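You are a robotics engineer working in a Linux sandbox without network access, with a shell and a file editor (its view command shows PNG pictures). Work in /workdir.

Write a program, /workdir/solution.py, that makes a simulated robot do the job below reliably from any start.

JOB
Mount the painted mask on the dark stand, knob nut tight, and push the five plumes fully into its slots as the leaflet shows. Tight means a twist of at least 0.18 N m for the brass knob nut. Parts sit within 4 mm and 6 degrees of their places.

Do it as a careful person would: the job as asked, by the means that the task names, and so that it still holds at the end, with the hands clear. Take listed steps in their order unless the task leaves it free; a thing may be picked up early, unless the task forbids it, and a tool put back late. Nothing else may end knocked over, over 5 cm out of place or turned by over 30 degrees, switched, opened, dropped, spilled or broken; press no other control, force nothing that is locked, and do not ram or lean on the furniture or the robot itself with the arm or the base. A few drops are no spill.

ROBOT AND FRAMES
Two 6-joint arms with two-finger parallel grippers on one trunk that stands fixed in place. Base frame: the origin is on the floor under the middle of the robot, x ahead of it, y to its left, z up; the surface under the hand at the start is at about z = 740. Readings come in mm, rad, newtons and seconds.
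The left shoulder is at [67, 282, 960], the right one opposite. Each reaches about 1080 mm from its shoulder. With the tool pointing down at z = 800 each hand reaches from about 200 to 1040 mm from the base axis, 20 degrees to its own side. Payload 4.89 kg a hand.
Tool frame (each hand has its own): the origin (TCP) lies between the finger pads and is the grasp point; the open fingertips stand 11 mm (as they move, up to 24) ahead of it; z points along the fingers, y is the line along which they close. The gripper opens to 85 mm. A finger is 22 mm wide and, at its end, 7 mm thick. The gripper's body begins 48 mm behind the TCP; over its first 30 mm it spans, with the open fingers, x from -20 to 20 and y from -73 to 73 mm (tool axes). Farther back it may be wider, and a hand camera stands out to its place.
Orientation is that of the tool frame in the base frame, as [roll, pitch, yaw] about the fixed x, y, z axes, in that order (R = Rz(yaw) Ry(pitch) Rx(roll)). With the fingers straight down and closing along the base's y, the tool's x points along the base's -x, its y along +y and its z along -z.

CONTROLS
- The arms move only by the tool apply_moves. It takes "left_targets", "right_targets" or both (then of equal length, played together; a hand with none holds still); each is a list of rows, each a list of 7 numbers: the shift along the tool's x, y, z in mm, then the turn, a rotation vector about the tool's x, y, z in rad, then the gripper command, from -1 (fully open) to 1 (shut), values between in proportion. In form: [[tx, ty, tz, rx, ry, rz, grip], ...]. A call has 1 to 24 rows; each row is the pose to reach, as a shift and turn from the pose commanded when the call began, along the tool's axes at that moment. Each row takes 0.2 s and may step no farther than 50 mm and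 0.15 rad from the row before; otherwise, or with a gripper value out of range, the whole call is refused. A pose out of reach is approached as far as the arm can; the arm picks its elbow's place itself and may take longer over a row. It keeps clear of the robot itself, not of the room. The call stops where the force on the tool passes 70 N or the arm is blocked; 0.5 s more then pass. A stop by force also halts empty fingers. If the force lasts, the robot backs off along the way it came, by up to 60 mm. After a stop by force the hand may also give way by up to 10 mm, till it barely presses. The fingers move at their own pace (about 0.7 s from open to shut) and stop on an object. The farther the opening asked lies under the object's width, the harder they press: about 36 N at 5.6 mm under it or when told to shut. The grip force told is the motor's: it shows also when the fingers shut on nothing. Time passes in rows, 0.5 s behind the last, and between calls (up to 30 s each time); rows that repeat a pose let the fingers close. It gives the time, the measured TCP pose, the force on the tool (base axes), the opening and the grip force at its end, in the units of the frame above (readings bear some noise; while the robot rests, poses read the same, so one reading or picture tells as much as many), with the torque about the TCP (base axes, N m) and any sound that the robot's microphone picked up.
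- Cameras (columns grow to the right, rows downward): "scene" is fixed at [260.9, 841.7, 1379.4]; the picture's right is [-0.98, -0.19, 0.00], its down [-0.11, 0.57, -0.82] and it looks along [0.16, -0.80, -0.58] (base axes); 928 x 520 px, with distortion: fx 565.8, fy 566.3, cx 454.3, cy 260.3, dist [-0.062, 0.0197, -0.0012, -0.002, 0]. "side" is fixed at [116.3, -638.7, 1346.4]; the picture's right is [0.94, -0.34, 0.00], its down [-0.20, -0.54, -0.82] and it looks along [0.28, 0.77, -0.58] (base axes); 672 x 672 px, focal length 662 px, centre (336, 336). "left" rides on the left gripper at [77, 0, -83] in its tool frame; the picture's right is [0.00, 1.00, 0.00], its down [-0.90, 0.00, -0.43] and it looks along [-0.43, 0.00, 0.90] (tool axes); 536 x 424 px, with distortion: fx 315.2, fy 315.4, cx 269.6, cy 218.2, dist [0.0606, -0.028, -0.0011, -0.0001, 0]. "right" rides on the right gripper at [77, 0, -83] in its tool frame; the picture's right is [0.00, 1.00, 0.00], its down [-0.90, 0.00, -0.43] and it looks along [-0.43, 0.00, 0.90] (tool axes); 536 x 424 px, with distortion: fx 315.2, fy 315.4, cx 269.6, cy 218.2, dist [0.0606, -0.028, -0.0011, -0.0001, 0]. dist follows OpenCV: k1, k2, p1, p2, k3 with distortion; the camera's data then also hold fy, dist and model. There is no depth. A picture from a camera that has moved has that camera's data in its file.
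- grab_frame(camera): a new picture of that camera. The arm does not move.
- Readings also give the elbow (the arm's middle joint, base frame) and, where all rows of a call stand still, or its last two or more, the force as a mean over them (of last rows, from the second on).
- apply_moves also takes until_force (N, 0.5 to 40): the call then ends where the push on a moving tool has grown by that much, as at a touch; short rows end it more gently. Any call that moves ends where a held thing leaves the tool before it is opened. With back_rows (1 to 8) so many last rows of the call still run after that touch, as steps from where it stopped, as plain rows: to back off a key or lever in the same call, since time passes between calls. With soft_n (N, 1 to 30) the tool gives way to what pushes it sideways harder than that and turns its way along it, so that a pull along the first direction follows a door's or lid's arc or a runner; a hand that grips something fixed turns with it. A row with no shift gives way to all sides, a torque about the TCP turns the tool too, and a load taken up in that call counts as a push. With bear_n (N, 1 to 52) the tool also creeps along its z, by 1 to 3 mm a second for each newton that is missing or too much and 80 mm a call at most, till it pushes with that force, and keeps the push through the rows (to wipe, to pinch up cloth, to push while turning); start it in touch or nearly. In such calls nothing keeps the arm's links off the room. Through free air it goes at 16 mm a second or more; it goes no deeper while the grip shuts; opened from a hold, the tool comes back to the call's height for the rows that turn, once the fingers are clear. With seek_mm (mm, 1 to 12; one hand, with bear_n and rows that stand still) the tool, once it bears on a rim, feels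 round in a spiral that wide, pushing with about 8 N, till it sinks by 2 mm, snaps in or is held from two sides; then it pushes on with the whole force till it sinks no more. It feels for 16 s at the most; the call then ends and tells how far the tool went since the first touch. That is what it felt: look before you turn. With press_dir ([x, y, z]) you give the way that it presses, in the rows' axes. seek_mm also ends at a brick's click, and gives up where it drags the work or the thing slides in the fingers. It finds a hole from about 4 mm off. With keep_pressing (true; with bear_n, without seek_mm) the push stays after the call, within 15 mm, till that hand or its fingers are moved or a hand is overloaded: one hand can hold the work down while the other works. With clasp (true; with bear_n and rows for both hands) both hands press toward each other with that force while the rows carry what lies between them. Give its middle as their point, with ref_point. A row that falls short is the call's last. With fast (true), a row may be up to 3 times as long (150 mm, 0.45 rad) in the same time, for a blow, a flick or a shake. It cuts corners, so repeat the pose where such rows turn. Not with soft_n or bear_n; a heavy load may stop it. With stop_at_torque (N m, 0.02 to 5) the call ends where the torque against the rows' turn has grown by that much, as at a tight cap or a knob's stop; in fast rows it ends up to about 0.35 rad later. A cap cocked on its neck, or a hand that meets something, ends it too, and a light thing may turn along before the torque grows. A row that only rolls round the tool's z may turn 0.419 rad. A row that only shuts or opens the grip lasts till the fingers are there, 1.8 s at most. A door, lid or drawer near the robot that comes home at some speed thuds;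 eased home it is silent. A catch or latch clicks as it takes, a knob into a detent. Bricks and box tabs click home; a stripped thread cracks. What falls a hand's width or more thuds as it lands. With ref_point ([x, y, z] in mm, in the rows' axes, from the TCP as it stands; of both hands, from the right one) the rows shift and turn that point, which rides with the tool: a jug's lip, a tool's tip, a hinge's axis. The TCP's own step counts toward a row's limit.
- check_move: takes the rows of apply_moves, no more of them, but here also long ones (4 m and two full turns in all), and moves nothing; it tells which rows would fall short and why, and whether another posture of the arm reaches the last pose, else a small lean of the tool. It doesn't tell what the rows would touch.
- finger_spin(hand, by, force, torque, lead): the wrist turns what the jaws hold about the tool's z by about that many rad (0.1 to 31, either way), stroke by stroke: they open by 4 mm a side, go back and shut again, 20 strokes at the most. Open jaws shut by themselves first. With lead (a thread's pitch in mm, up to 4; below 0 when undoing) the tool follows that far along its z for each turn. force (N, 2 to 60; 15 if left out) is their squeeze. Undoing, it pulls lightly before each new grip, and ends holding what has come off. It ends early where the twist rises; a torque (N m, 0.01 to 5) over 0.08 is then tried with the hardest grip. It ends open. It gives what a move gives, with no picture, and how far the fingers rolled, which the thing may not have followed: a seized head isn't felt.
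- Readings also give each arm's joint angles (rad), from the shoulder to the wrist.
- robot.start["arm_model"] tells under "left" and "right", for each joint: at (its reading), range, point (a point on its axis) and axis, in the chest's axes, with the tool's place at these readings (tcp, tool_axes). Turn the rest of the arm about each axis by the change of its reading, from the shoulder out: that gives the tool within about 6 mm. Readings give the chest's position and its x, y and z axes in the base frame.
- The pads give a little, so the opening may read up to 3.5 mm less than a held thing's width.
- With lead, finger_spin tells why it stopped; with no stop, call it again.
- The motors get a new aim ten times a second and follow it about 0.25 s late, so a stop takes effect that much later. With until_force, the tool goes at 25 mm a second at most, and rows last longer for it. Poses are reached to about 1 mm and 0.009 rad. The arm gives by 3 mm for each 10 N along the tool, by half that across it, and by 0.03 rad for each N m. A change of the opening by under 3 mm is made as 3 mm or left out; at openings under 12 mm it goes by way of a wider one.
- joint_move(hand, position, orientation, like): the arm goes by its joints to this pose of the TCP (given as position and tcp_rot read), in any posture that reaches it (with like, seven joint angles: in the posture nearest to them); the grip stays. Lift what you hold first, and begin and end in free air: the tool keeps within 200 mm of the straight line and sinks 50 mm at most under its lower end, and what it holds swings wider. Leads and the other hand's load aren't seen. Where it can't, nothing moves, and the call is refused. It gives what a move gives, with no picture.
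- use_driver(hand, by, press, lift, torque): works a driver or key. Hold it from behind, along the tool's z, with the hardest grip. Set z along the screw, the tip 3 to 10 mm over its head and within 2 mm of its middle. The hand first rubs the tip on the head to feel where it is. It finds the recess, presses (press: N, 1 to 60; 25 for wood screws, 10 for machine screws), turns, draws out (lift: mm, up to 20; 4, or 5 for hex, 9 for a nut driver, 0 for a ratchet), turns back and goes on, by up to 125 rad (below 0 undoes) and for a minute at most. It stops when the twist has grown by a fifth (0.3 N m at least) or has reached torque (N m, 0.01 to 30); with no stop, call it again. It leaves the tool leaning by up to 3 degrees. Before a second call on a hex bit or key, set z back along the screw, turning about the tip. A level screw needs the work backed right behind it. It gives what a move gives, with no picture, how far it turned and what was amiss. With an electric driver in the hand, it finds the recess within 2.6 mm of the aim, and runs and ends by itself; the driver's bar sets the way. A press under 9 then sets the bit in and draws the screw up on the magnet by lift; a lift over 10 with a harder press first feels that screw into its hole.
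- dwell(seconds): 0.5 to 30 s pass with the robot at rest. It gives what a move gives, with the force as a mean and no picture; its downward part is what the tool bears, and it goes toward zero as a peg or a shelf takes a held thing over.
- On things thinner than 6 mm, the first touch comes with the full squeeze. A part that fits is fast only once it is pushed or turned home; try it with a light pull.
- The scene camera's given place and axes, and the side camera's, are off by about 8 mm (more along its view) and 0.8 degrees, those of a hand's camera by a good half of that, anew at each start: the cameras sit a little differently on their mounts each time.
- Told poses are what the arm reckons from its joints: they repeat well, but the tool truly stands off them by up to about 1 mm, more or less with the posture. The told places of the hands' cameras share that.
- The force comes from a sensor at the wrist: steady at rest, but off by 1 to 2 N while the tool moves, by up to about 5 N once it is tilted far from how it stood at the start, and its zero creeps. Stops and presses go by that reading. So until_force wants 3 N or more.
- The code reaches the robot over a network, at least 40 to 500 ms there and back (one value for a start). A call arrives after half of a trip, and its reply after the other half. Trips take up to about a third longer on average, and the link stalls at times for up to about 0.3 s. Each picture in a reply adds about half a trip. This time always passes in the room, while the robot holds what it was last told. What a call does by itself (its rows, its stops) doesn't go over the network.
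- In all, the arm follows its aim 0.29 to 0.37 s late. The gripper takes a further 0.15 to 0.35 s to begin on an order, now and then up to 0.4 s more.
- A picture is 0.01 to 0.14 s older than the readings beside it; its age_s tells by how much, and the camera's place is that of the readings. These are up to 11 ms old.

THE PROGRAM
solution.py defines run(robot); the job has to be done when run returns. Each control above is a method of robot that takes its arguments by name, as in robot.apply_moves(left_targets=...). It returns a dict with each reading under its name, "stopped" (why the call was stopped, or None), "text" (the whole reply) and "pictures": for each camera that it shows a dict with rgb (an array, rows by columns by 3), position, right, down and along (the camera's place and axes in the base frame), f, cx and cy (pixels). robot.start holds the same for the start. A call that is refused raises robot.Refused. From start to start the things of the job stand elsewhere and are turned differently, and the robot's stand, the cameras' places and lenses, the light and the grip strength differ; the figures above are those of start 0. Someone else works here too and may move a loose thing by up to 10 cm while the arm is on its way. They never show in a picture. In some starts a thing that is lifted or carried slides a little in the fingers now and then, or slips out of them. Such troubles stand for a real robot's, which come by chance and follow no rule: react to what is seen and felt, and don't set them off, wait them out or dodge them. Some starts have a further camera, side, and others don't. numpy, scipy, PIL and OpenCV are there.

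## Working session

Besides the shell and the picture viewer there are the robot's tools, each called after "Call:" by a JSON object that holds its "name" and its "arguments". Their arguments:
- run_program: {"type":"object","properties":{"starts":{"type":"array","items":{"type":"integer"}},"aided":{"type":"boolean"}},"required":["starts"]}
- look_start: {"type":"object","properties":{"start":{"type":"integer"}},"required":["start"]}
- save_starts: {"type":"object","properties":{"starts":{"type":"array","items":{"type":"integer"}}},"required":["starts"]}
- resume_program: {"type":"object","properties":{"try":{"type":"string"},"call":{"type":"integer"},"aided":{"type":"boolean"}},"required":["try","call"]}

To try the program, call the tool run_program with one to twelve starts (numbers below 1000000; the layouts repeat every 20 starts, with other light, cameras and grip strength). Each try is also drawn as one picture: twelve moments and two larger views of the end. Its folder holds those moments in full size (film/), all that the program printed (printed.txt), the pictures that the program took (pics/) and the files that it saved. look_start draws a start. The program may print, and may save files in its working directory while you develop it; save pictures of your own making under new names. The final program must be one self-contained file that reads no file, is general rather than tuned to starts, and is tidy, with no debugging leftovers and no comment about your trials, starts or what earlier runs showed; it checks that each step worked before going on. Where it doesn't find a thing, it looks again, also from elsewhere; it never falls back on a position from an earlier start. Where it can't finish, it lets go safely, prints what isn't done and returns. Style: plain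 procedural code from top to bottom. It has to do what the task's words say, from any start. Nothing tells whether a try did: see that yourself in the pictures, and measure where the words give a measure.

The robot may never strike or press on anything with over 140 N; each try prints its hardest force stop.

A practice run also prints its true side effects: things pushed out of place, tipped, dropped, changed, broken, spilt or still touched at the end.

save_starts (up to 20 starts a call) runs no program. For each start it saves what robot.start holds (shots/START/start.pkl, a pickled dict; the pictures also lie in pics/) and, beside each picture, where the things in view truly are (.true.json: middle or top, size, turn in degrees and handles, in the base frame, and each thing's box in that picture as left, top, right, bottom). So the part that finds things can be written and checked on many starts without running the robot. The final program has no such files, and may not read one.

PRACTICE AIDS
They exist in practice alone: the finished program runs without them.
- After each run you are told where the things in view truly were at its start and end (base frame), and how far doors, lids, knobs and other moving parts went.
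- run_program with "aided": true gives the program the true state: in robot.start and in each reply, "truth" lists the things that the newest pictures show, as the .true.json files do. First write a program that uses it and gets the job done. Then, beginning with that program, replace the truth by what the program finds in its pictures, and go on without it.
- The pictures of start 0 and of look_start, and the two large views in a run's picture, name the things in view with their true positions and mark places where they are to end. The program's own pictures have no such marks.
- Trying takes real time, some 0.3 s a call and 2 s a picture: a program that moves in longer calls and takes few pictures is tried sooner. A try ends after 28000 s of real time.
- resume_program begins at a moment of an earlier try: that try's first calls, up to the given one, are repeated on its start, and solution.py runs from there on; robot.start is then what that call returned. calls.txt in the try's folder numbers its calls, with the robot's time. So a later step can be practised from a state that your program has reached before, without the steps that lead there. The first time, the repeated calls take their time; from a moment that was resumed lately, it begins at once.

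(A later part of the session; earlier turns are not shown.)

```bash
cd /workdir && cat parts/d_meshes.py parts/e_vision.py
```

```text
# ---------------------------------------------------------------- how the things look
# Each look is a mesh of painted four-sided faces. Faces painted "mat" or "ground" are a margin
# of what the thing stands on.

def loft(rings, paints):
    """The faces between rings of points, and their paints."""
    beside = np.roll(rings, -1, 1)
    quads = np.stack([rings[:-1], beside[:-1], beside[1:], rings[1:]], 2)
    return quads.reshape(-1, 4, 3), np.broadcast_to(paints, quads.shape[:2]).ravel()


def pile(sections, paints, pose=np.eye(4)):
    """Faces over rectangles given as (z, half x, half y)."""
    rings = np.array([[(a, b, z), (-a, b, z), (-a, -b, z), (a, -b, z)] for z, a, b in sections], float)
    return loft(apply(pose, rings), np.array(paints.split())[:, None])


def lathe(sections, paints, sides=24):
    """Faces over circles given as (z, radius)."""
    angles = np.arange(sides) * 2 * np.pi / sides
    rings = np.array([rows_of(r * np.cos(angles), r * np.sin(angles), z) for z, r in sections])
    return loft(rings, np.array(paints.split())[:, None])


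def slab(one, paints):
    pose, (a, b, c) = one
    return pile([(-c, a, 0), (-c, a, b), (c, a, b), (c, a, 0)], paints, pose)


def shell_faces():
    ends = np.array([0, 5, 10, 17, 24, 32, 42, 52, 61, 70, 79, 87, SHELL_END - 1.2, SHELL_END])
    ends, rings, paints = np.r_[-ends[:0:-1], ends], [], []
    for y in ends:
        low, high = shell_bottom(y), shell_top(y)
        eye = np.interp(abs(y), [17, 61, SHELL_END], [-25, -16, -12])
        wide = np.interp(abs(y), [17, 24, 32, 42, 52, 61], [0, 5.5, 9.3, 10, 7, 0])
        brow = np.interp(abs(y), [0, 10, 17, 70, SHELL_END], [-18, -7, -4, -2.5, 2])
        crown = min(np.interp(abs(y), [0, 17, 24, 52, 61, 87], [-7, 7, 9, 10, 13, 30]), high - 2.3)
        front = [low, low + 2.5, low + 8, eye - wide, eye + wide, brow, crown, high - 2.3, high]
        rings.append([shell_point(y, z, -1.15 if abs(y) < SHELL_END else 1.1) for z in front]
                     + [shell_point(y, z, 1.15) for z in (high, low)])
    for y in abs(ends[1:] + ends[:-1]) / 2:
        paints.append(f"gold purple white any white gold {'pink' if y < 10 else 'purple'} gold gold white gold".split())
    paints[0] = paints[-1] = ["gold"] * 11
    return loft(np.array(rings), np.array(paints))


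def mask_faces():
    socket = [(-23, 6.7, 0), (-23, 6.7, 4.8), (0, 6.7, 4.8), (-3, 4.6, 2.7), (-20, 4.6, 2.7)]
    hub = [(0, 5.3, 5.3), (0, 13, 13), (HUB_HEIGHT, 13, 13), (HUB_HEIGHT, 5.3, 5.3), (0, 5.3, 5.3)]
    return [shell_faces(), pile(hub, "wood"), slab(box((-62, -13), (-11, 11), (0, 7)), "wood")] + [
        pile(socket, "gold gold gold any", slot_frame(angle)) for angle, _ in SLOTS]


def plume_faces(colour):
    vane = [(z, half, 1.3) for z, half in zip(*vane_outline(colour))]
    return [pile([(-TANG, 1.9, 0), (-TANG, 1.9, 1.5), (-17, 3.55, 1.5), (0, 3.55, 1.5)], "wood"),
            pile([(0, 7.1, 0), (0, 7.1, 5.9), (13, 7.1, 5.9), (FERRULE, 5.4, 1.4), (FERRULE, 5.4, 0)], "gold"),
            pile(vane, "gold" if colour == "yellow" else colour)]


def pad_faces(opening, tool=np.eye(4)):
    faces = []
    for side in (0, 180):
        pose = tool @ turn(Z, side) @ shift(0, opening / 2, fingertip(opening))
        outline = [(-37.4, 0), (-37.4, 10.9), (-5, 10.9), (-3.1, 10.6), (-1.5, 9.6), (0, 6.5), (0, 0)]
        for middle, half, paint in ((0.75, 0.65, "black"), (4.05, 2.65, "steel")):
            faces.append(pile([(z, a, half) for z, a in outline], paint, pose @ shift(0, middle, 0)))
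    return faces


def triangles_of(quads):
    triangles = np.concatenate([quads[:, :3], quads[:, [0, 2, 3]]])
    return triangles[length(np.cross(*(triangles[:, 1:] - triangles[:, :1]).swapaxes(0, 1))) > 0.1]


def hidden(eye, points, triangles, slack=0.6):
    """Which points lie more than so far behind one of the triangles, as seen from the eye."""
    corners, rays = triangles - eye, points - eye
    corners = corners[np.linalg.det(corners) < -1e-3]
    rays = (rays - slack * unit(rays)).astype(np.float32)
    a, b, c = np.linalg.inv(corners).transpose(2, 0, 1).astype(np.float32) @ rays.T
    return ((a >= 0) & (b >= 0) & (c >= 0) & (a + b + c > 1)).any(0)


def edge_samples(quads, normals, paints, spacing):
    """Points along the edges of a mesh, each with the edge's direction and its two faces."""
    sides, found = {}, []
    for face, quad in enumerate(quads):
        for a, b in zip(quad, np.roll(quad, -1, 0)):
            sides[tuple(np.r_[a, b].round(3))] = face
    random = np.random.default_rng(0)
    for key, face in sides.items():
        a, b, other = np.array(key[:3]), np.array(key[3:]), sides.get(key[3:] + key[:3], -1)
        if other > face and (normals[face] @ normals[other] < 0.999 or paints[face] != paints[other]):
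            count = int(length(b - a) / spacing + random.random())
            found += [(a + (b - a) * (k + 0.5) / count, unit(b - a), (face, other)) for k in range(count)]
    return [np.array(column) for column in zip(*found)]


def look_of(faces, dots, spacing):
    """A mesh with so many dots on its skin, and samples along its edges."""
    quads, names = [np.concatenate(column) for column in zip(*faces)]
    normals = np.cross(quads[:, 2] - quads[:, 0], quads[:, 3] - quads[:, 1]) / 2
    quads, names, normals = [a[length(normals) > 0.01] for a in (quads, names, normals)]
    palette, paints = np.unique(names, return_inverse=True)
    areas, normals, triangles = length(normals), unit(normals), triangles_of(quads)
    counter = np.arange(dots) + 0.5
    on = np.searchsorted(np.cumsum(areas), counter * areas.sum() / dots)
    u, v = (counter * 0.7549 % 1)[:, None], (counter * 0.5698 % 1)[:, None]
    a, b, c, d = quads[on].swapaxes(0, 1)
    skin = (a + u * (b - a)) * (1 - v) + (d + u * (c - d)) * v
    shown = np.array([np.maximum(normals[on] @ way, 0) * ~hidden(2000 * way, skin, triangles) for way in WAYS])
    points, along, sides = edge_samples(quads, normals, paints, spacing)
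    return {"quads": quads, "paints": paints, "palette": palette.tolist(), "triangles": triangles,
            "skin": skin, "skin paints": paints[on], "shown": shown * areas.sum() / dots,
            "edges": points, "along": along, "normals": normals[sides], "edge paints": paints[sides]}


WAYS = np.unique(unit(rows_of(*grid(*[[-1, -0.4, 0, 0.4, 1]] * 3))).round(4), axis=0)
WAYS = WAYS[length(WAYS) > 0.5]
PEG = pile([(STAND_SEAT, 4.9, 0), (STAND_SEAT, 4.9, 4.9), (128, 4.9, 4.9), (131, 3, 3), (131, 3, 0)], "gold")
LOOK = {
    "peg": look_of([PEG], 1, 0.8),
    "board": look_of([pile([(-9, 185, 425), (-9, 160, 400), (0, 160, 400), (0, 90, 330)], "wood any mat")], 500, 8),
    "leaflet": look_of([slab(SOLID["leaflet"][0], "white")], 900, 12),
    "holder": look_of([pile([(0, 49, 130), (0, 34, 115), (26, 34, 115), (26, 34, 0)], "mat wood wood")], 350, 4),
    "rest": look_of([pile([(0, 60, 64), (0, 46, 50), (14, 46, 50), (14, 46, 0)], "mat wood wood", shift(-15.5, 0, 0)),
                     lathe([(14, 8.5), (72, 8.5), (REST_SEAT, 12), (REST_SEAT, 0)], "wood", 12),
                     slab(box((-5, 5), (-5, 5), (REST_SEAT, 101)), "wood")], 350, 3),
    "stand": look_of([lathe([(0, 75), (0, 62), (11.9, 62), (15, 55), (18, 17), (30, 10), (98, 7.5), (108, 13),
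                             (STAND_SEAT, 13), (STAND_SEAT, 0)], "ground" + " dark" * 8, 30),
                      PEG, lathe([(131, 3), (143, 3), (STUD_TOP, 2.1), (STUD_TOP, 0)], "gold", 16)], 400, 1.5),
    "nut": look_of([lathe([(0, 0), (0, 3), (0, 11.7), (2.4, 13.9), (15.2, 13.9), (17.3, 12), (NUT_HEIGHT, 0)],
                          "black" + " gold" * 5)], 400, 1.5),
    "mask": look_of(mask_faces(), 900, 2.5),
    **{colour: look_of(plume_faces(colour), 320, 1.5) for colour in PLUME_LENGTH},
}


# ---------------------------------------------------------------- pictures

MAT_COLOUR = np.array([111.0, 124.0, 126.0])


def view_of(hand, picture):
    """A hand camera's picture without distortion, and how the arms stood for it."""
    lens = np.array([[picture["f"], 0, picture["cx"]], [0, picture.get("fy", picture["f"]), picture["cy"]], Z])
    size = picture["rgb"].shape[1::-1]
    maps = cv2.initUndistortRectifyMap(lens, np.array(picture.get("dist", np.zeros(5))), None, lens, size, cv2.CV_32F)
    image = cv2.remap(np.asarray(picture["rgb"]), *maps, cv2.INTER_CUBIC, borderMode=cv2.BORDER_REPLICATE)
    camera = state["camera"][hand]
    links = arm_layout(OTHER[hand], joints_now(OTHER[hand])[None])[1][3:]
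    return {"hand": hand, "image": image * camera["gain"].astype(np.float32), "lens": lens, "size": np.array(size),
            "pose": tool_pose(hand) @ camera["mount"], "tools": {one: tool_pose(one) for one in HANDS},
            "opening": opening_now(hand),
            "robot": hand_boxes("left") + hand_boxes("right") + [bar(a[0], b[0], X + Y, r, r) for a, b, r in links]}


def project(view, points):
    """Pixels and depths of points in the base frame."""
    local = apply(inverse(view["pose"]), points) @ view["lens"].T
    return local[..., :2] / np.maximum(local[..., 2:], 5), local[..., 2]


def inside(view, pixels, border=0):
    return ((pixels >= border) & (pixels <= view["size"] - 1 - border)).all(-1)


def sample(image, pixels):
    return cv2.remap(image, pixels.astype(np.float32), None, cv2.INTER_LINEAR, borderMode=cv2.BORDER_REPLICATE)


def mat_colour(image):
    """The commonest greyish colour in a picture, and the share of the picture that has it."""
    colours = cv2.resize(image, None, fx=0.2, fy=0.2, interpolation=cv2.INTER_AREA).reshape(-1, 3) + 1
    shades = rows_of(*(colours[:, ::2] / colours[:, 1:2]).T, np.log(colours[:, 1]) / 6)
    warmth = colours[:, 0] / colours[:, 2]
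    greyish = np.flatnonzero((warmth > 0.7) & (warmth < 1.25) & (colours[:, 1] > 60))[::10]
    if not len(greyish):
        return MAT_COLOUR, 0
    alike = cdist(shades[greyish], shades) < 0.03
    alike = alike[np.argmax(alike.sum(1) / warmth[greyish] ** 3)]
    return colours[alike].mean(0), alike.mean()


def ramp(values, zero, one):
    return np.clip((values - zero) / (one - zero), 0, 1)


def likeness(view, paint):
    """How much each pixel looks like a paint, from 0 to 1."""
    if "paints" not in view:
        smooth = cv2.GaussianBlur(view["image"], (0, 0), 0.7)
        hue, rich, light = cv2.split(cv2.cvtColor(smooth, cv2.COLOR_RGB2HSV))
        hue = (hue + 130) % 360 - 130
        warm = ramp(hue, 18, 26) * ramp(hue, 75, 62)
        golden = ramp(rich + 0.02 * np.minimum(hue - 38, 8), 0.44, 0.58)
        mat = ramp(hue, 80, 130) * ramp(hue, 225, 210) * ramp(rich, 0.02, 0.06)
        wood = warm * (1 - golden) * ramp(rich, 0.12, 0.22) * ramp(light, 40, 70)
        paints = {
            "mat": mat, "wood": wood, "ground": np.maximum(mat, wood), "gold": warm * golden,
            "pink": ramp(hue, -65, -50) * ramp(hue, 12, -2) * ramp(rich, 0.18, 0.28) * ramp(light, 45, 70),
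            "purple": ramp(hue, -122, -110) * ramp(hue, -50, -70) * ramp(rich, 0.12, 0.24),
            "dark": ramp(hue, -125, -95) * ramp(hue, 34, 26) * ramp(light * (1 + 1.5 * rich), 165, 135),
            "white": ramp(rich, 0.32, 0.2) * ramp(light, 35, 60) * (1 - mat * ramp(rich, 0.04, 0.08)),
            "black": ramp(light, 80, 55), "steel": ramp(light, 45, 75) * ramp(rich, 0.3, 0.2),
            "any": np.full_like(mat, 0.5),
        }
        view["paints"] = {name: (255 * share).astype(np.uint8) for name, share in paints.items()}
    return view["paints"][paint] * np.float32(1 / 255)


# ---------------------------------------------------------------- fitting a mesh to edges

def drawn_edges(view, look, pose, covers):
    """The edge samples that should show in a view, and which of their two faces do."""
    eye = spot(inverse(pose) @ view["pose"])
    facing = (look["normals"] * unit(eye - look["edges"])[:, None]).sum(-1) > 0.03
    sharp = (look["normals"].prod(1).sum(-1) < 0.85) | (np.ptp(look["edge paints"], axis=1) > 0)
    pixels, depth = project(view, apply(pose, look["edges"]))
    chosen = np.flatnonzero(facing.any(1) & (sharp | ~facing.all(1)) & inside(view, pixels, 4) & (depth > 30))
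    chosen = chosen[~hidden(eye, look["edges"][chosen], look["triangles"])]
    chosen = chosen[~hidden(spot(view["pose"]), apply(pose, look["edges"][chosen]), covers, 4)]
    return chosen, facing[chosen]


def edge_profiles(view, look, pose, covers, offsets):
    """For each edge sample that shows: the edges found across it, and how it moves with the pose."""
    chosen, facing = drawn_edges(view, look, pose, covers)
    if not len(chosen):
        return np.zeros((0, len(offsets))), np.zeros((0, 6)), np.zeros(0), chosen
    points = look["edges"][chosen]
    pixels, depth = project(view, apply(pose, points))
    along = project(view, apply(pose, points + look["along"][chosen]))[0] - pixels
    across = unit(along)[:, ::-1] * [1, -1]
    moved = project(view, apply(pose @ nudge(np.eye(6) / 1000), points))[0] - pixels
    slopes = 1000 * (moved * across).sum(-1).T
    lines = pixels[:, None] + offsets[:, None] * across[:, None]
    image = np.log(cv2.GaussianBlur(view["image"], (0, 0), 0.5) + 80)
    step = sum(way * sample(image, lines + (0.6 * way * across + k * unit(along))[:, None])
               for way in (1, -1) for k in (-1.2, 0, 1.2))
    step = (length(step) / 3).astype(np.float32)
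    found = step / (step + 0.06) * (step / (cv2.dilate(step, np.ones((1, 5))) + 1e-6)) ** 3
    paints = np.array([sample(likeness(view, paint), lines) for paint in look["palette"]])
    for side, way in enumerate((3, -3)):
        own = paints[look["edge paints"][chosen, side], np.arange(len(chosen))]
        fits = (0.25 + 0.75 * np.roll(own, -way, 1)) * (1 - 0.4 * np.roll(own, way, 1))
        found *= np.where(facing[:, side, None], fits, 1) ** (1 / facing.sum(1, keepdims=True))
    return found, slopes, length(along) * np.sqrt(depth / 150) / 2, chosen


def best_shift(found, slopes, weights, offsets, spread):
    """Searches widely for the change of pose that puts most edge samples on edges."""
    random = state["random"]
    some = random.permutation(len(found))[:500]
    found, slopes, weights = found[some], slopes[some], weights[some] * weights.sum() / weights[some].sum()
    pool = random.normal(0, 1.3 * spread, (1500, 6))
    pool[0] = 0
    for width in (3, 2.4, 1.8, 1.4, 1, 0.8, 0.6, 0.6):
        wide = cv2.GaussianBlur(found, (31, 1), 2 * width) * 2 * width
        columns = np.clip(2 * (pool @ slopes.T - offsets[0]) + 0.5, 0, len(offsets) - 1).astype(int)
        score = wide[np.arange(len(wide)), columns] @ weights - ((pool / spread) ** 2).sum(1) / 2
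        best = pool[np.argsort(-score)[:int(25 * width)]]
        stiffness = 2 * slopes.T @ slopes / len(slopes) / width ** 2 + np.diag(4 / spread ** 2)
        jitter = random.normal(size=(800, 6)) @ np.linalg.inv(np.linalg.cholesky(stiffness))
        pool = np.concatenate([best, random.choice(best, 800) + jitter * random.random((800, 1))])
    return best[0]


def fit_edges(sights, pose, spread, reach=12):
    """Moves a pose, by about its spread, till the mesh lies on the edges in the views.

    Sights are (view, look, covering triangles). Gives the pose and how well the edges fit.
    """
    spread, start = np.array(spread, float), pose
    for span in (reach, reach / 2, 3):
        offsets = np.arange(-span - 2, span + 2.1, 0.5, dtype=np.float32)
        parts = [edge_profiles(view, look, pose, covers, offsets) for view, look, covers in sights]
        found, slopes, weights, _ = [np.concatenate(column) for column in zip(*parts)]
        if len(found) < 12:
            return start, 0.0
        found[:, :3] = found[:, -3:] = 0
        so_far = as_six(inverse(start) @ pose)
        six = best_shift(found, slopes, weights, offsets, spread * span / reach) if span > 3 else np.zeros(6)
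        for _ in range(8):
            misses = offsets - (slopes @ six)[:, None].astype(np.float32)
            near = found * np.exp(-np.minimum(misses ** 2 / 1.5, 40))
            pull = near.sum(1) + 1e-9
            trust = 0.5 * weights * pull ** 2 / (pull ** 2 + 0.2)
            wanted = 1.3 * (near * misses).sum(1) / pull
            six = six + np.linalg.solve(slopes.T * trust @ slopes + np.diag(spread ** -2),
                                        slopes.T @ (trust * wanted) - (so_far + six) / spread ** 2)
        pose = pose @ nudge(six)
    return pose, near.max(1) @ weights / weights.sum()


def fit_mount(views):
    """Where a hand camera truly sits, from how it sees the finger pads."""
    sights = [(dict(view, pose=np.eye(4)), look_of(pad_faces(view["opening"], inverse(CAMERA_MOUNT)), 1, 0.8),
               np.zeros((0, 3, 3))) for view in views]
    error, fit = fit_edges(sights, np.eye(4), [3, 3, 5, 0.005, 0.005, 0.005], 36)
    return CAMERA_MOUNT @ inverse(error), fit


def sights_of(name, views):
    """The views of a thing, each with the triangles that may cover it."""
    others = [apply(pose, LOOK[kind_of(other)]["triangles"]) for other, pose in things.items()
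              if other not in (name, "board") and length(spot(pose - things[name])) < 220]
    return [(view, LOOK[kind_of(name)], np.concatenate(others + [triangles_of(box_quads(view["robot"]))]))
            for view in views]
```

```bash
cd /workdir && cat parts/f_search.py parts/g_looking.py
```

```text
# ---------------------------------------------------------------- searching by colour

KEY_PAINT = {"board": "mat", "leaflet": "white", "stand": "dark", "holder": "wood", "rest": "wood",
             "mask": "gold", "nut": "gold", "yellow": "gold", "pink": "pink", "purple": "purple"}
UPRIGHT = ("board", "leaflet", "stand", "holder", "rest")


def painted(view, polygons, grow):
    """The pixels that polygons in the base frame cover, and so many more round them."""
    canvas = np.zeros(view["size"][::-1], np.uint8)
    pixels, depth = project(view, polygons)
    for corners in pixels[(depth.max(1) > 25) & (depth.min(1) > -20)]:
        cv2.fillConvexPoly(canvas, cv2.convexHull(corners.round().astype(np.int32)), 1)
    return cv2.dilate(canvas, None, iterations=grow)


def box_quads(boxes):
    return np.concatenate([slab(one, "any")[0] for one in boxes])


def evidence(view, name):
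    """For each paint of a thing: from -1 to 1, how much a pixel speaks for it and for nothing else."""
    explained = np.zeros(view["size"][::-1], np.float32)
    unseen = painted(view, box_quads(view["robot"]), 3)
    for other, pose in things.items():
        look = LOOK[kind_of(other)]
        if other == name:
            continue
        if other == "leaflet":
            unseen |= painted(view, apply(pose, look["quads"]), 5)
        elif other == "board":
            beyond = 1 - painted(view, box_quads(thing_boxes([other])), 0)
            for paint in ("wood", "dark") + ("white",) * (name != "leaflet"):
                explained += beyond * likeness(view, paint)
        else:
            for k, paint in enumerate(look["palette"]):
                if paint not in ("mat", "ground", "any"):
                    explained += painted(view, apply(pose, look["quads"][look["paints"] == k]), 2) * likeness(view, paint)
    explained = np.minimum(explained, 1)
    maps = np.array([2 * likeness(view, paint) - 1 for paint in LOOK[kind_of(name)]["palette"]])
    return (maps * (1 - explained) - 0.25 * explained) * (1 - unseen)


def colour_score(view, maps, look, poses, stride):
    """For each pose: the evidence summed over the area that the thing would show, and that area."""
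    local = (inverse(view["pose"]) @ poses).astype(np.float32)
    middles = apply(local, look["skin"].mean(0)[None])[:, 0]
    shown = look["shown"][:, ::stride][(-np.einsum("nij,ni->nj", local[:, :3, :3], middles) @ WAYS.T).argmax(1)]
    dots = rows_of(*look["skin"][::stride].T, 1).astype(np.float32)
    u, v, depth = ((view["lens"].astype(np.float32) @ local[:, :3]) @ dots.T).swapaxes(0, 1)
    depth = np.maximum(depth, 20)
    u, v = (u / depth + 0.5).astype(np.int32), (v / depth + 0.5).astype(np.int32)
    width, height = view["size"].tolist()
    shown = shown * ((u > 0) & (v > 0) & (u < width) & (v < height)) * stride
    found = maps.take((look["skin paints"][::stride] * height + v) * width + u, mode="clip")
    zoom = np.minimum(view["range"] ** 2 * length(middles) / np.maximum(middles[:, 2], 40) ** 3, 2.5)
    return np.array([(found * shown).sum(1), shown.sum(1)]) * zoom


def rest_on(look, poses, low, high):
    """Lifts or lowers poses till the thing's lowest point lies between two heights."""
    lowest = (poses[:, 2, :3] @ look["skin"][::3].T).min(1) + poses[:, 2, 3]
    return shift(0, 0, np.clip(lowest, low, high) - lowest) @ poses


def ways_to_lie(kind, count):
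    """Random poses over the origin, in the ways that such a thing can stand or lie."""
    random = state["random"]
    spun = turn(Z, random.uniform(-1, 1, count) * (30 if kind in ("board", "leaflet", "rest") else 180))
    if kind in UPRIGHT:
        return shift(0, 0, TABLE_Z if kind == "leaflet" else BOARD_Z) @ spun
    poses = frame([0, 0, 0], Rotation.random(count, random).as_matrix())
    if kind in PLUME_LENGTH:
        odd = random.random((2, count)) < 0.35
        poses = turn(X, 93 + odd[0] * random.normal(-10, 25, count)) @ turn(Z, odd[1] * random.uniform(0, 180, count))
    elif kind == "nut":
        poses[::2] = np.eye(4)
    floor = BOARD_Z + random.choice([-9, 0, 0, 0, 12, 26], count)
    poses = rest_on(LOOK[kind], poses, floor, floor)
    if kind == "mask":
        poses[::8], poses[1::8] = shift(0, 0, BOARD_Z + REST_SEAT), shift(0, 0, BOARD_Z + STAND_SEAT)
    return spun @ poses


def guesses(view, maps, kind, count):
    """Poses that put the thing's key paint where a view shows that paint."""
    look, random = LOOK[kind], state["random"]
    key = look["palette"].index(KEY_PAINT[kind])
    found = np.argwhere(maps[key] > 0.4)[:, ::-1]
    if len(found) < 25:
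        return np.zeros((0, 4, 4))
    pixels = middles = random.choice(found, 400)
    for _ in range(2):
        near = cdist(middles, pixels) < 2 * length(look["skin"].std(0)) * view["lens"][0, 0] / view["range"]
        middles = near @ pixels / np.maximum(near.sum(1, keepdims=True), 1)
    picks = random.integers(400, size=count)
    pixels = middles[picks] + (pixels - middles)[picks] * random.random((count, 1)) ** 3
    rays = rotate(view["pose"], rows_of(*pixels.T, 1) @ np.linalg.inv(view["lens"]).T)
    poses, dots = ways_to_lie(kind, count), look["skin paints"] == key
    anchors = look["shown"][:, dots] @ look["skin"][dots] / (look["shown"][:, dots].sum(1, keepdims=True) + 1e-9)
    anchors = anchors[(-np.einsum("nij,ni->nj", poses[:, :3, :3], rays) @ WAYS.T).argmax(1)]
    reach = apply(poses, anchors[:, None])[:, 0] - spot(view["pose"])
    poses = frame(rays * reach[:, 2:] / rays[:, 2:] - reach) @ poses
    return poses[rays[:, 2] < -0.3]


def in_work_area(kind, poses):
    if kind == "board":
        return np.ones(len(poses), bool)
    x, y, _ = spot(inverse(things["board"]) @ poses).T
    if kind == "leaflet":
        return (x > 120) & (x < 450) & (abs(y) < 400)
    return (abs(x) < 330) & (abs(y) < 660)


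def search(name, views, near=None):
    """The pose that best explains the colours in the views, its score and the area that it shows.

    Looks everywhere, or only near a pose.
    """
    kind, random = kind_of(name), state["random"]
    look = LOOK[kind]
    middle, sizes = frame(look["skin"].mean(0)), look["skin"].var(0)
    steps = np.r_[1, 1, 1, (sizes.sum() - sizes) ** -0.5] * ([1, 1, 0, 0, 0, 1] if kind in UPRIGHT else 1)
    views = [dict(view, range=view["pose"][2, 3] - BOARD_Z if near is None
                  else length(spot(view["pose"] - near @ middle))) for view in views if likeness(view, "any").size]
    maps = [evidence(view, name) for view in views]
    if near is None:
        count = (24000 if kind == "mask" else 6000) // len(views)
        pool = np.concatenate([guesses(view, one, kind, count) for view, one in zip(views, maps)])
        pool = pool[in_work_area(kind, pool)]
    else:
        pool = near @ nudge(random.normal(0, [9, 9, 9, 0.15, 0.15, 0.9], (600, 6)) * np.linspace(0, 1, 600)[:, None])
    if not len(pool):
        return None, 0.0, 0.0
    coarse = np.clip(np.sqrt(sizes.sum()) / 10, 3.5, 20)
    for blur, count, stride in ((1, 32, 3), (0.5, 14, 2), (0.25, 6, 1), (0.12, 2, 1)):
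        soft = [np.array([cv2.GaussianBlur(np.maximum(one, (1 - 0.6 * blur) * one), (0, 0),
                                           0.7 * blur * coarse * view["lens"][0, 0] / view["range"])
                          for one in stack]) for view, stack in zip(views, maps)]

        def judge(poses):
            return sum(colour_score(view, stack, look, poses, stride) for view, stack in zip(views, soft))

        if kind in PLUME_LENGTH and blur == 0.5:
            pool = np.concatenate([pool, pool @ middle @ turn(Y, 180) @ inverse(middle)])
        scores = np.concatenate([judge(part)[0] for part in np.array_split(pool, len(pool) // 1000 + 1)])
        pool, kept = pool[np.argsort(-scores)], []
        while len(pool) and len(kept) < count:
            kept.append(pool[0])
            apart = length(apply(pool - pool[0], look["skin"][::40])).mean(1)
            pool = pool[apart > 2.5 * blur * coarse]
        pool = np.array(kept)
        for size in np.geomspace(1.6, 0.5, 6) * blur * coarse:
            moves = middle @ nudge(random.normal(0, size, (24, 6)) * steps * np.linspace(0, 1, 24)[:, None] ** 0.5)
            tries = (pool[:, None] @ moves @ inverse(middle)).reshape(-1, 4, 4)
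            if kind not in UPRIGHT:
                tries = rest_on(look, tries, TABLE_Z - 1, BOARD_Z + 150)
            pool = tries[judge(tries)[0].reshape(-1, 24).argmax(1) + 24 * np.arange(len(pool))]
    scores, areas = judge(pool)
    return pool[scores.argmax()], scores.max(), areas[scores.argmax()]


# ---------------------------------------------------------------- looking for the things

FIXTURES = ("board", "leaflet", "stand", "holder", "mask", "rest")
PLUMES = ("purple plume", "pink plume 1", "pink plume 2", "yellow plume 1", "yellow plume 2")
LEAST_SCORE = {"board": 0.35, "leaflet": 0.1, "stand": 0.4, "holder": 0.3, "mask": 0.15, "rest": 0.2,
               "nut": 0.35, **dict.fromkeys(PLUME_LENGTH, 0.15)}
GOOD_FIT = {"stand": 0.25, "mask": 0.26, "nut": 0.27, **dict.fromkeys(PLUME_LENGTH, 0.36)}
FOCUS = {"stand": ([0, 0, 120], 105, 36), "mask": ([-30, 0, 15], 165, 27), "nut": ([0, 0, 10], 160, 27),
         **dict.fromkeys(PLUME_LENGTH, ([0, 0, 35], 180, 27))}


def look(hand):
    """Takes a picture. The camera's told place also tells where the tool has settled."""
    picture = state["robot"].grab_frame(camera=hand)["pictures"][hand]
    told, mounts = pointing(picture["position"], picture["along"], picture["right"]), state["camera"][hand]["told"]
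    mounts.append(as_six(inverse(tool_pose(hand) @ CAMERA_MOUNT) @ told))
    state["aim"][hand] = state["tool"][hand] = told @ inverse(CAMERA_MOUNT @ nudge(np.mean(mounts, 0)))
    if state["held"][hand]:
        things[state["held"][hand]] = tool_pose(hand) @ state["in hand"][hand]
    return view_of(hand, picture)


def presence(name, views, slack=2.5):
    """The share of a thing's paints that show within so many mm of their places; near 1 if few are in view."""
    pose, found = things[name], [np.ones(int(5 * slack))]
    for view, look, covers in sights_of(name, views):
        points = apply(pose, look["skin"])
        pixels, depth = project(view, points)
        shown = np.flatnonzero(inside(view, pixels, 3) & (depth > 30))
        covers = np.concatenate([covers, apply(pose, look["triangles"])])
        shown = shown[~hidden(spot(view["pose"]), points[shown], covers)]
        for k, paint in enumerate(look["palette"]):
            dots = shown[look["skin paints"][shown] == k]
            if len(dots) and paint not in ("mat", "ground", "any"):
                grow = 1 + int(slack * view["lens"][0, 0] / depth[dots].mean() / 1.5)
                found.append(sample(cv2.dilate(likeness(view, paint), None, iterations=grow), pixels[None, dots])[0])
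    return np.concatenate(found).mean()


def expect(name, views, slack=2.5):
    """Makes sure that each view shows a thing where it is thought to be."""
    if min(presence(name, [view], slack) for view in views) < (0.55 if name in FIXTURES else 0.7):
        if holder_of(name):
            raise Trouble(f"the {name} does not lie in the fingers as it should")
        lose(name, "is not where it was")


def look_at(hand, target, distance, lean, earlier=(), subjects=(), lowest=0):
    """Pictures a point from about so far and so slanted, with a free sight, and unlike the earlier views."""
    bearings, leans = np.radians(grid(np.arange(0, 360, 20) + state["random"].uniform(0, 20),
                                      np.unique(np.clip(lean + np.array([-36, -24, -12, 0, 12]), 3, 80))))
    ways = rows_of(np.sin(leans) * np.cos(bearings), np.sin(leans) * np.sin(bearings), -np.cos(leans))
    cost = abs(np.degrees(leans) - lean) / 30
    for view in earlier:
        apart = np.degrees(np.arccos(np.clip(ways @ unit(target - spot(view["pose"])), -1, 1)))
        cost += 4 * ramp(apart, 15 + lean, 0)
    partner = out_of_the_way(OTHER[hand])
    covers = thing_boxes(name for name in things if name not in ("board", *subjects))
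    covers += hand_boxes(OTHER[hand], partner[0])
    rays = pointing(target, -ways, X + Y)
    beam = rows_of(0, 0, np.arange(16, 200, 6), 0)
    cost += 3 * ramp(gap(rays, beam, covers), 8, -3)
    way, far, roll = grid(range(len(ways)), [1, 1.2, 1.45, 1.8], range(0, 360, 45))
    way, roll = way.astype(int), np.radians(roll)
    sideways = rows_of(-np.sin(bearings), np.cos(bearings), 0)[way]
    right = np.cos(roll)[:, None] * sideways + np.sin(roll)[:, None] * np.cross(ways[way], sideways)
    goals = pointing(target - distance * far[:, None] * ways[way], ways[way], right) @ inverse(CAMERA_MOUNT)
    cost = cost[way] + 2 * far + 0.4 * awkwardness(hand, goals)
    high = goals[:, 2, 3] > lowest
    best = easiest(hand, goals[high], cost[high], 18, opening=85, partner=partner)
    if best is None:
        raise Trouble(f"the {hand} arm finds no place to look from")
    travel(hand, goals[high][best])
    set_opening(hand, 85)
    view = look(hand)
    for name in FIXTURES[2:]:
        if name in things and name not in subjects and not holder_of(name):
            expect(name, [view], 5)
    return view


def nearest_free_hand(point):
    free = [hand for hand in HANDS if is_idle(hand)]
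    return max(free, key=lambda hand: SIDE[hand] * point[1])


def calibrate(hand):
    """Sets a camera's white balance by the mat and its place by the finger pads. Gives a view."""
    camera = state["camera"][hand]
    for x in (480, 380, 600, 700):
        travel(hand, pointing([x, 50 + 170 * SIDE[hand], SAFE_Z + 111], -Z, Y) @ inverse(CAMERA_MOUNT))
        colour, share = mat_colour(look(hand)["image"])
        if share > 0.04:
            camera["gain"] = camera["gain"] * MAT_COLOUR / colour
            views = []
            for opening in (18, 50, 85):
                set_opening(hand, opening)
                views.append(look(hand))
            mount, fit = fit_mount(views)
            if fit > 0.25:
                camera["mount"] = mount
                return dict(views[-1], pose=tool_pose(hand) @ mount)
    raise Trouble(f"the {hand} camera does not show the work mat and the fingers")


def overview(targets, count):
    views = []
    for target in targets:
        own = []
        for _ in range(count):
            own.append(look_at(nearest_free_hand(target), target, 465, 15, own, lowest=SAFE_Z - 10))
        views += own
    return views


def find(*wanted):
    """Looks for the things that are missing: first where they were, then all over the table."""
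    random = state["random"]
    for attempt in range(4):
        missing = [name for name in FIXTURES + wanted if name not in things]
        if not missing:
            return
        if "board" in missing:
            names, views = ["board"], [calibrate(hand) for hand in HANDS]
        elif attempt == 0 and missing[0] in state["last seen"]:
            names, views = missing, overview([np.r_[state["last seen"][missing[0]][:2], BOARD_Z]], 3)
        else:
            places = rows_of(0, [-420, -200, 20, 260], 0) + random.normal(0, 30, (4, 3)) * [attempt > 1, attempt > 1, 0]
            names = ["board"] + [name for name in FIXTURES + PLUMES + ("nut",) if name not in things]
            views = overview(apply(things["board"], places), 2)
        for name in names:
            pose, score, area = search(name, views)
            if score > LEAST_SCORE[kind_of(name)] * area and name not in state["joined"]:
                locate(name, pose)
    if any(name not in things for name in FIXTURES + wanted):
        raise Trouble(f"the {missing[0]} is nowhere to be seen")


def refine(name, views, spread, starts=None, reach=12, part=None):
    """Fits a thing, or a part of it, to the edges in the views, from the best of some first guesses."""
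    sights = [(view, LOOK.get(part, look), covers) for view, look, covers in sights_of(name, views)]
    fits = [fit_edges(sights, start, spread, reach) for start in ([things[name]] if starts is None else starts)]
    pose, fit = max(fits, key=lambda one: one[1])
    locate(name, pose)
    return fit


def measure(name, views):
    """Finds the exact pose of a thing that lies or stands near where it is thought to be."""
    pose, kind = things[name], kind_of(name)
    if kind == "stand":
        refine(name, views, [3, 3, 1, 0.003, 0.003, 0.001], reach=14)
        starts = things[name] @ turn(Z, np.arange(-2, 3) * 18)
        return refine(name, views, [0.3, 0.3, 0.3, 0.0002, 0.0002, 0.2], starts, 5, "peg")
    if kind == "mask":
        return refine(name, views, [3, 3, 3, 0.04, 0.04, 0.04], reach=14)
    searched = search(name, views, pose)[0]
    if kind == "nut":
        middle = shift(0, 0, NUT_HEIGHT / 2)
        ways = np.concatenate([turn(X, np.array([0, 180])), turn(Z, np.arange(8) * 45) @ turn(X, 90)])
        starts = frame(spot(searched @ middle)) @ ways @ inverse(middle)
        return refine(name, views, [2, 2, 2, 0.15, 0.15, 0.01], starts, 8)
    return refine(name, views, [3, 3, 3, 0.05, 0.05, 0.15], [pose, searched], 10)


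def close_views(hand, name, count):
    point, distance, lean = FOCUS[kind_of(name)]
    target = spot(things[name] @ frame(point))
    views = [look_at(hand, target, 240, 20, [], [name])]
    while len(views) < count:
        expect(name, views, 12)
        views.append(look_at(hand, target, distance, lean, views, [name]))
    return views


def inspect(name, hand=None):
    """Looks closely at a thing from several sides and measures it. Gives the views."""
    find(name)
    small = name not in FIXTURES
    views = close_views(hand or nearest_free_hand(spot(things[name])), name, 2 if small else 3)
    fit = measure(name, views)
    expect(name, views)
    if fit < GOOD_FIT[kind_of(name)] * (1 - state["setbacks"] / 12):
        lose(name, "does not look as it should")
    return views
```

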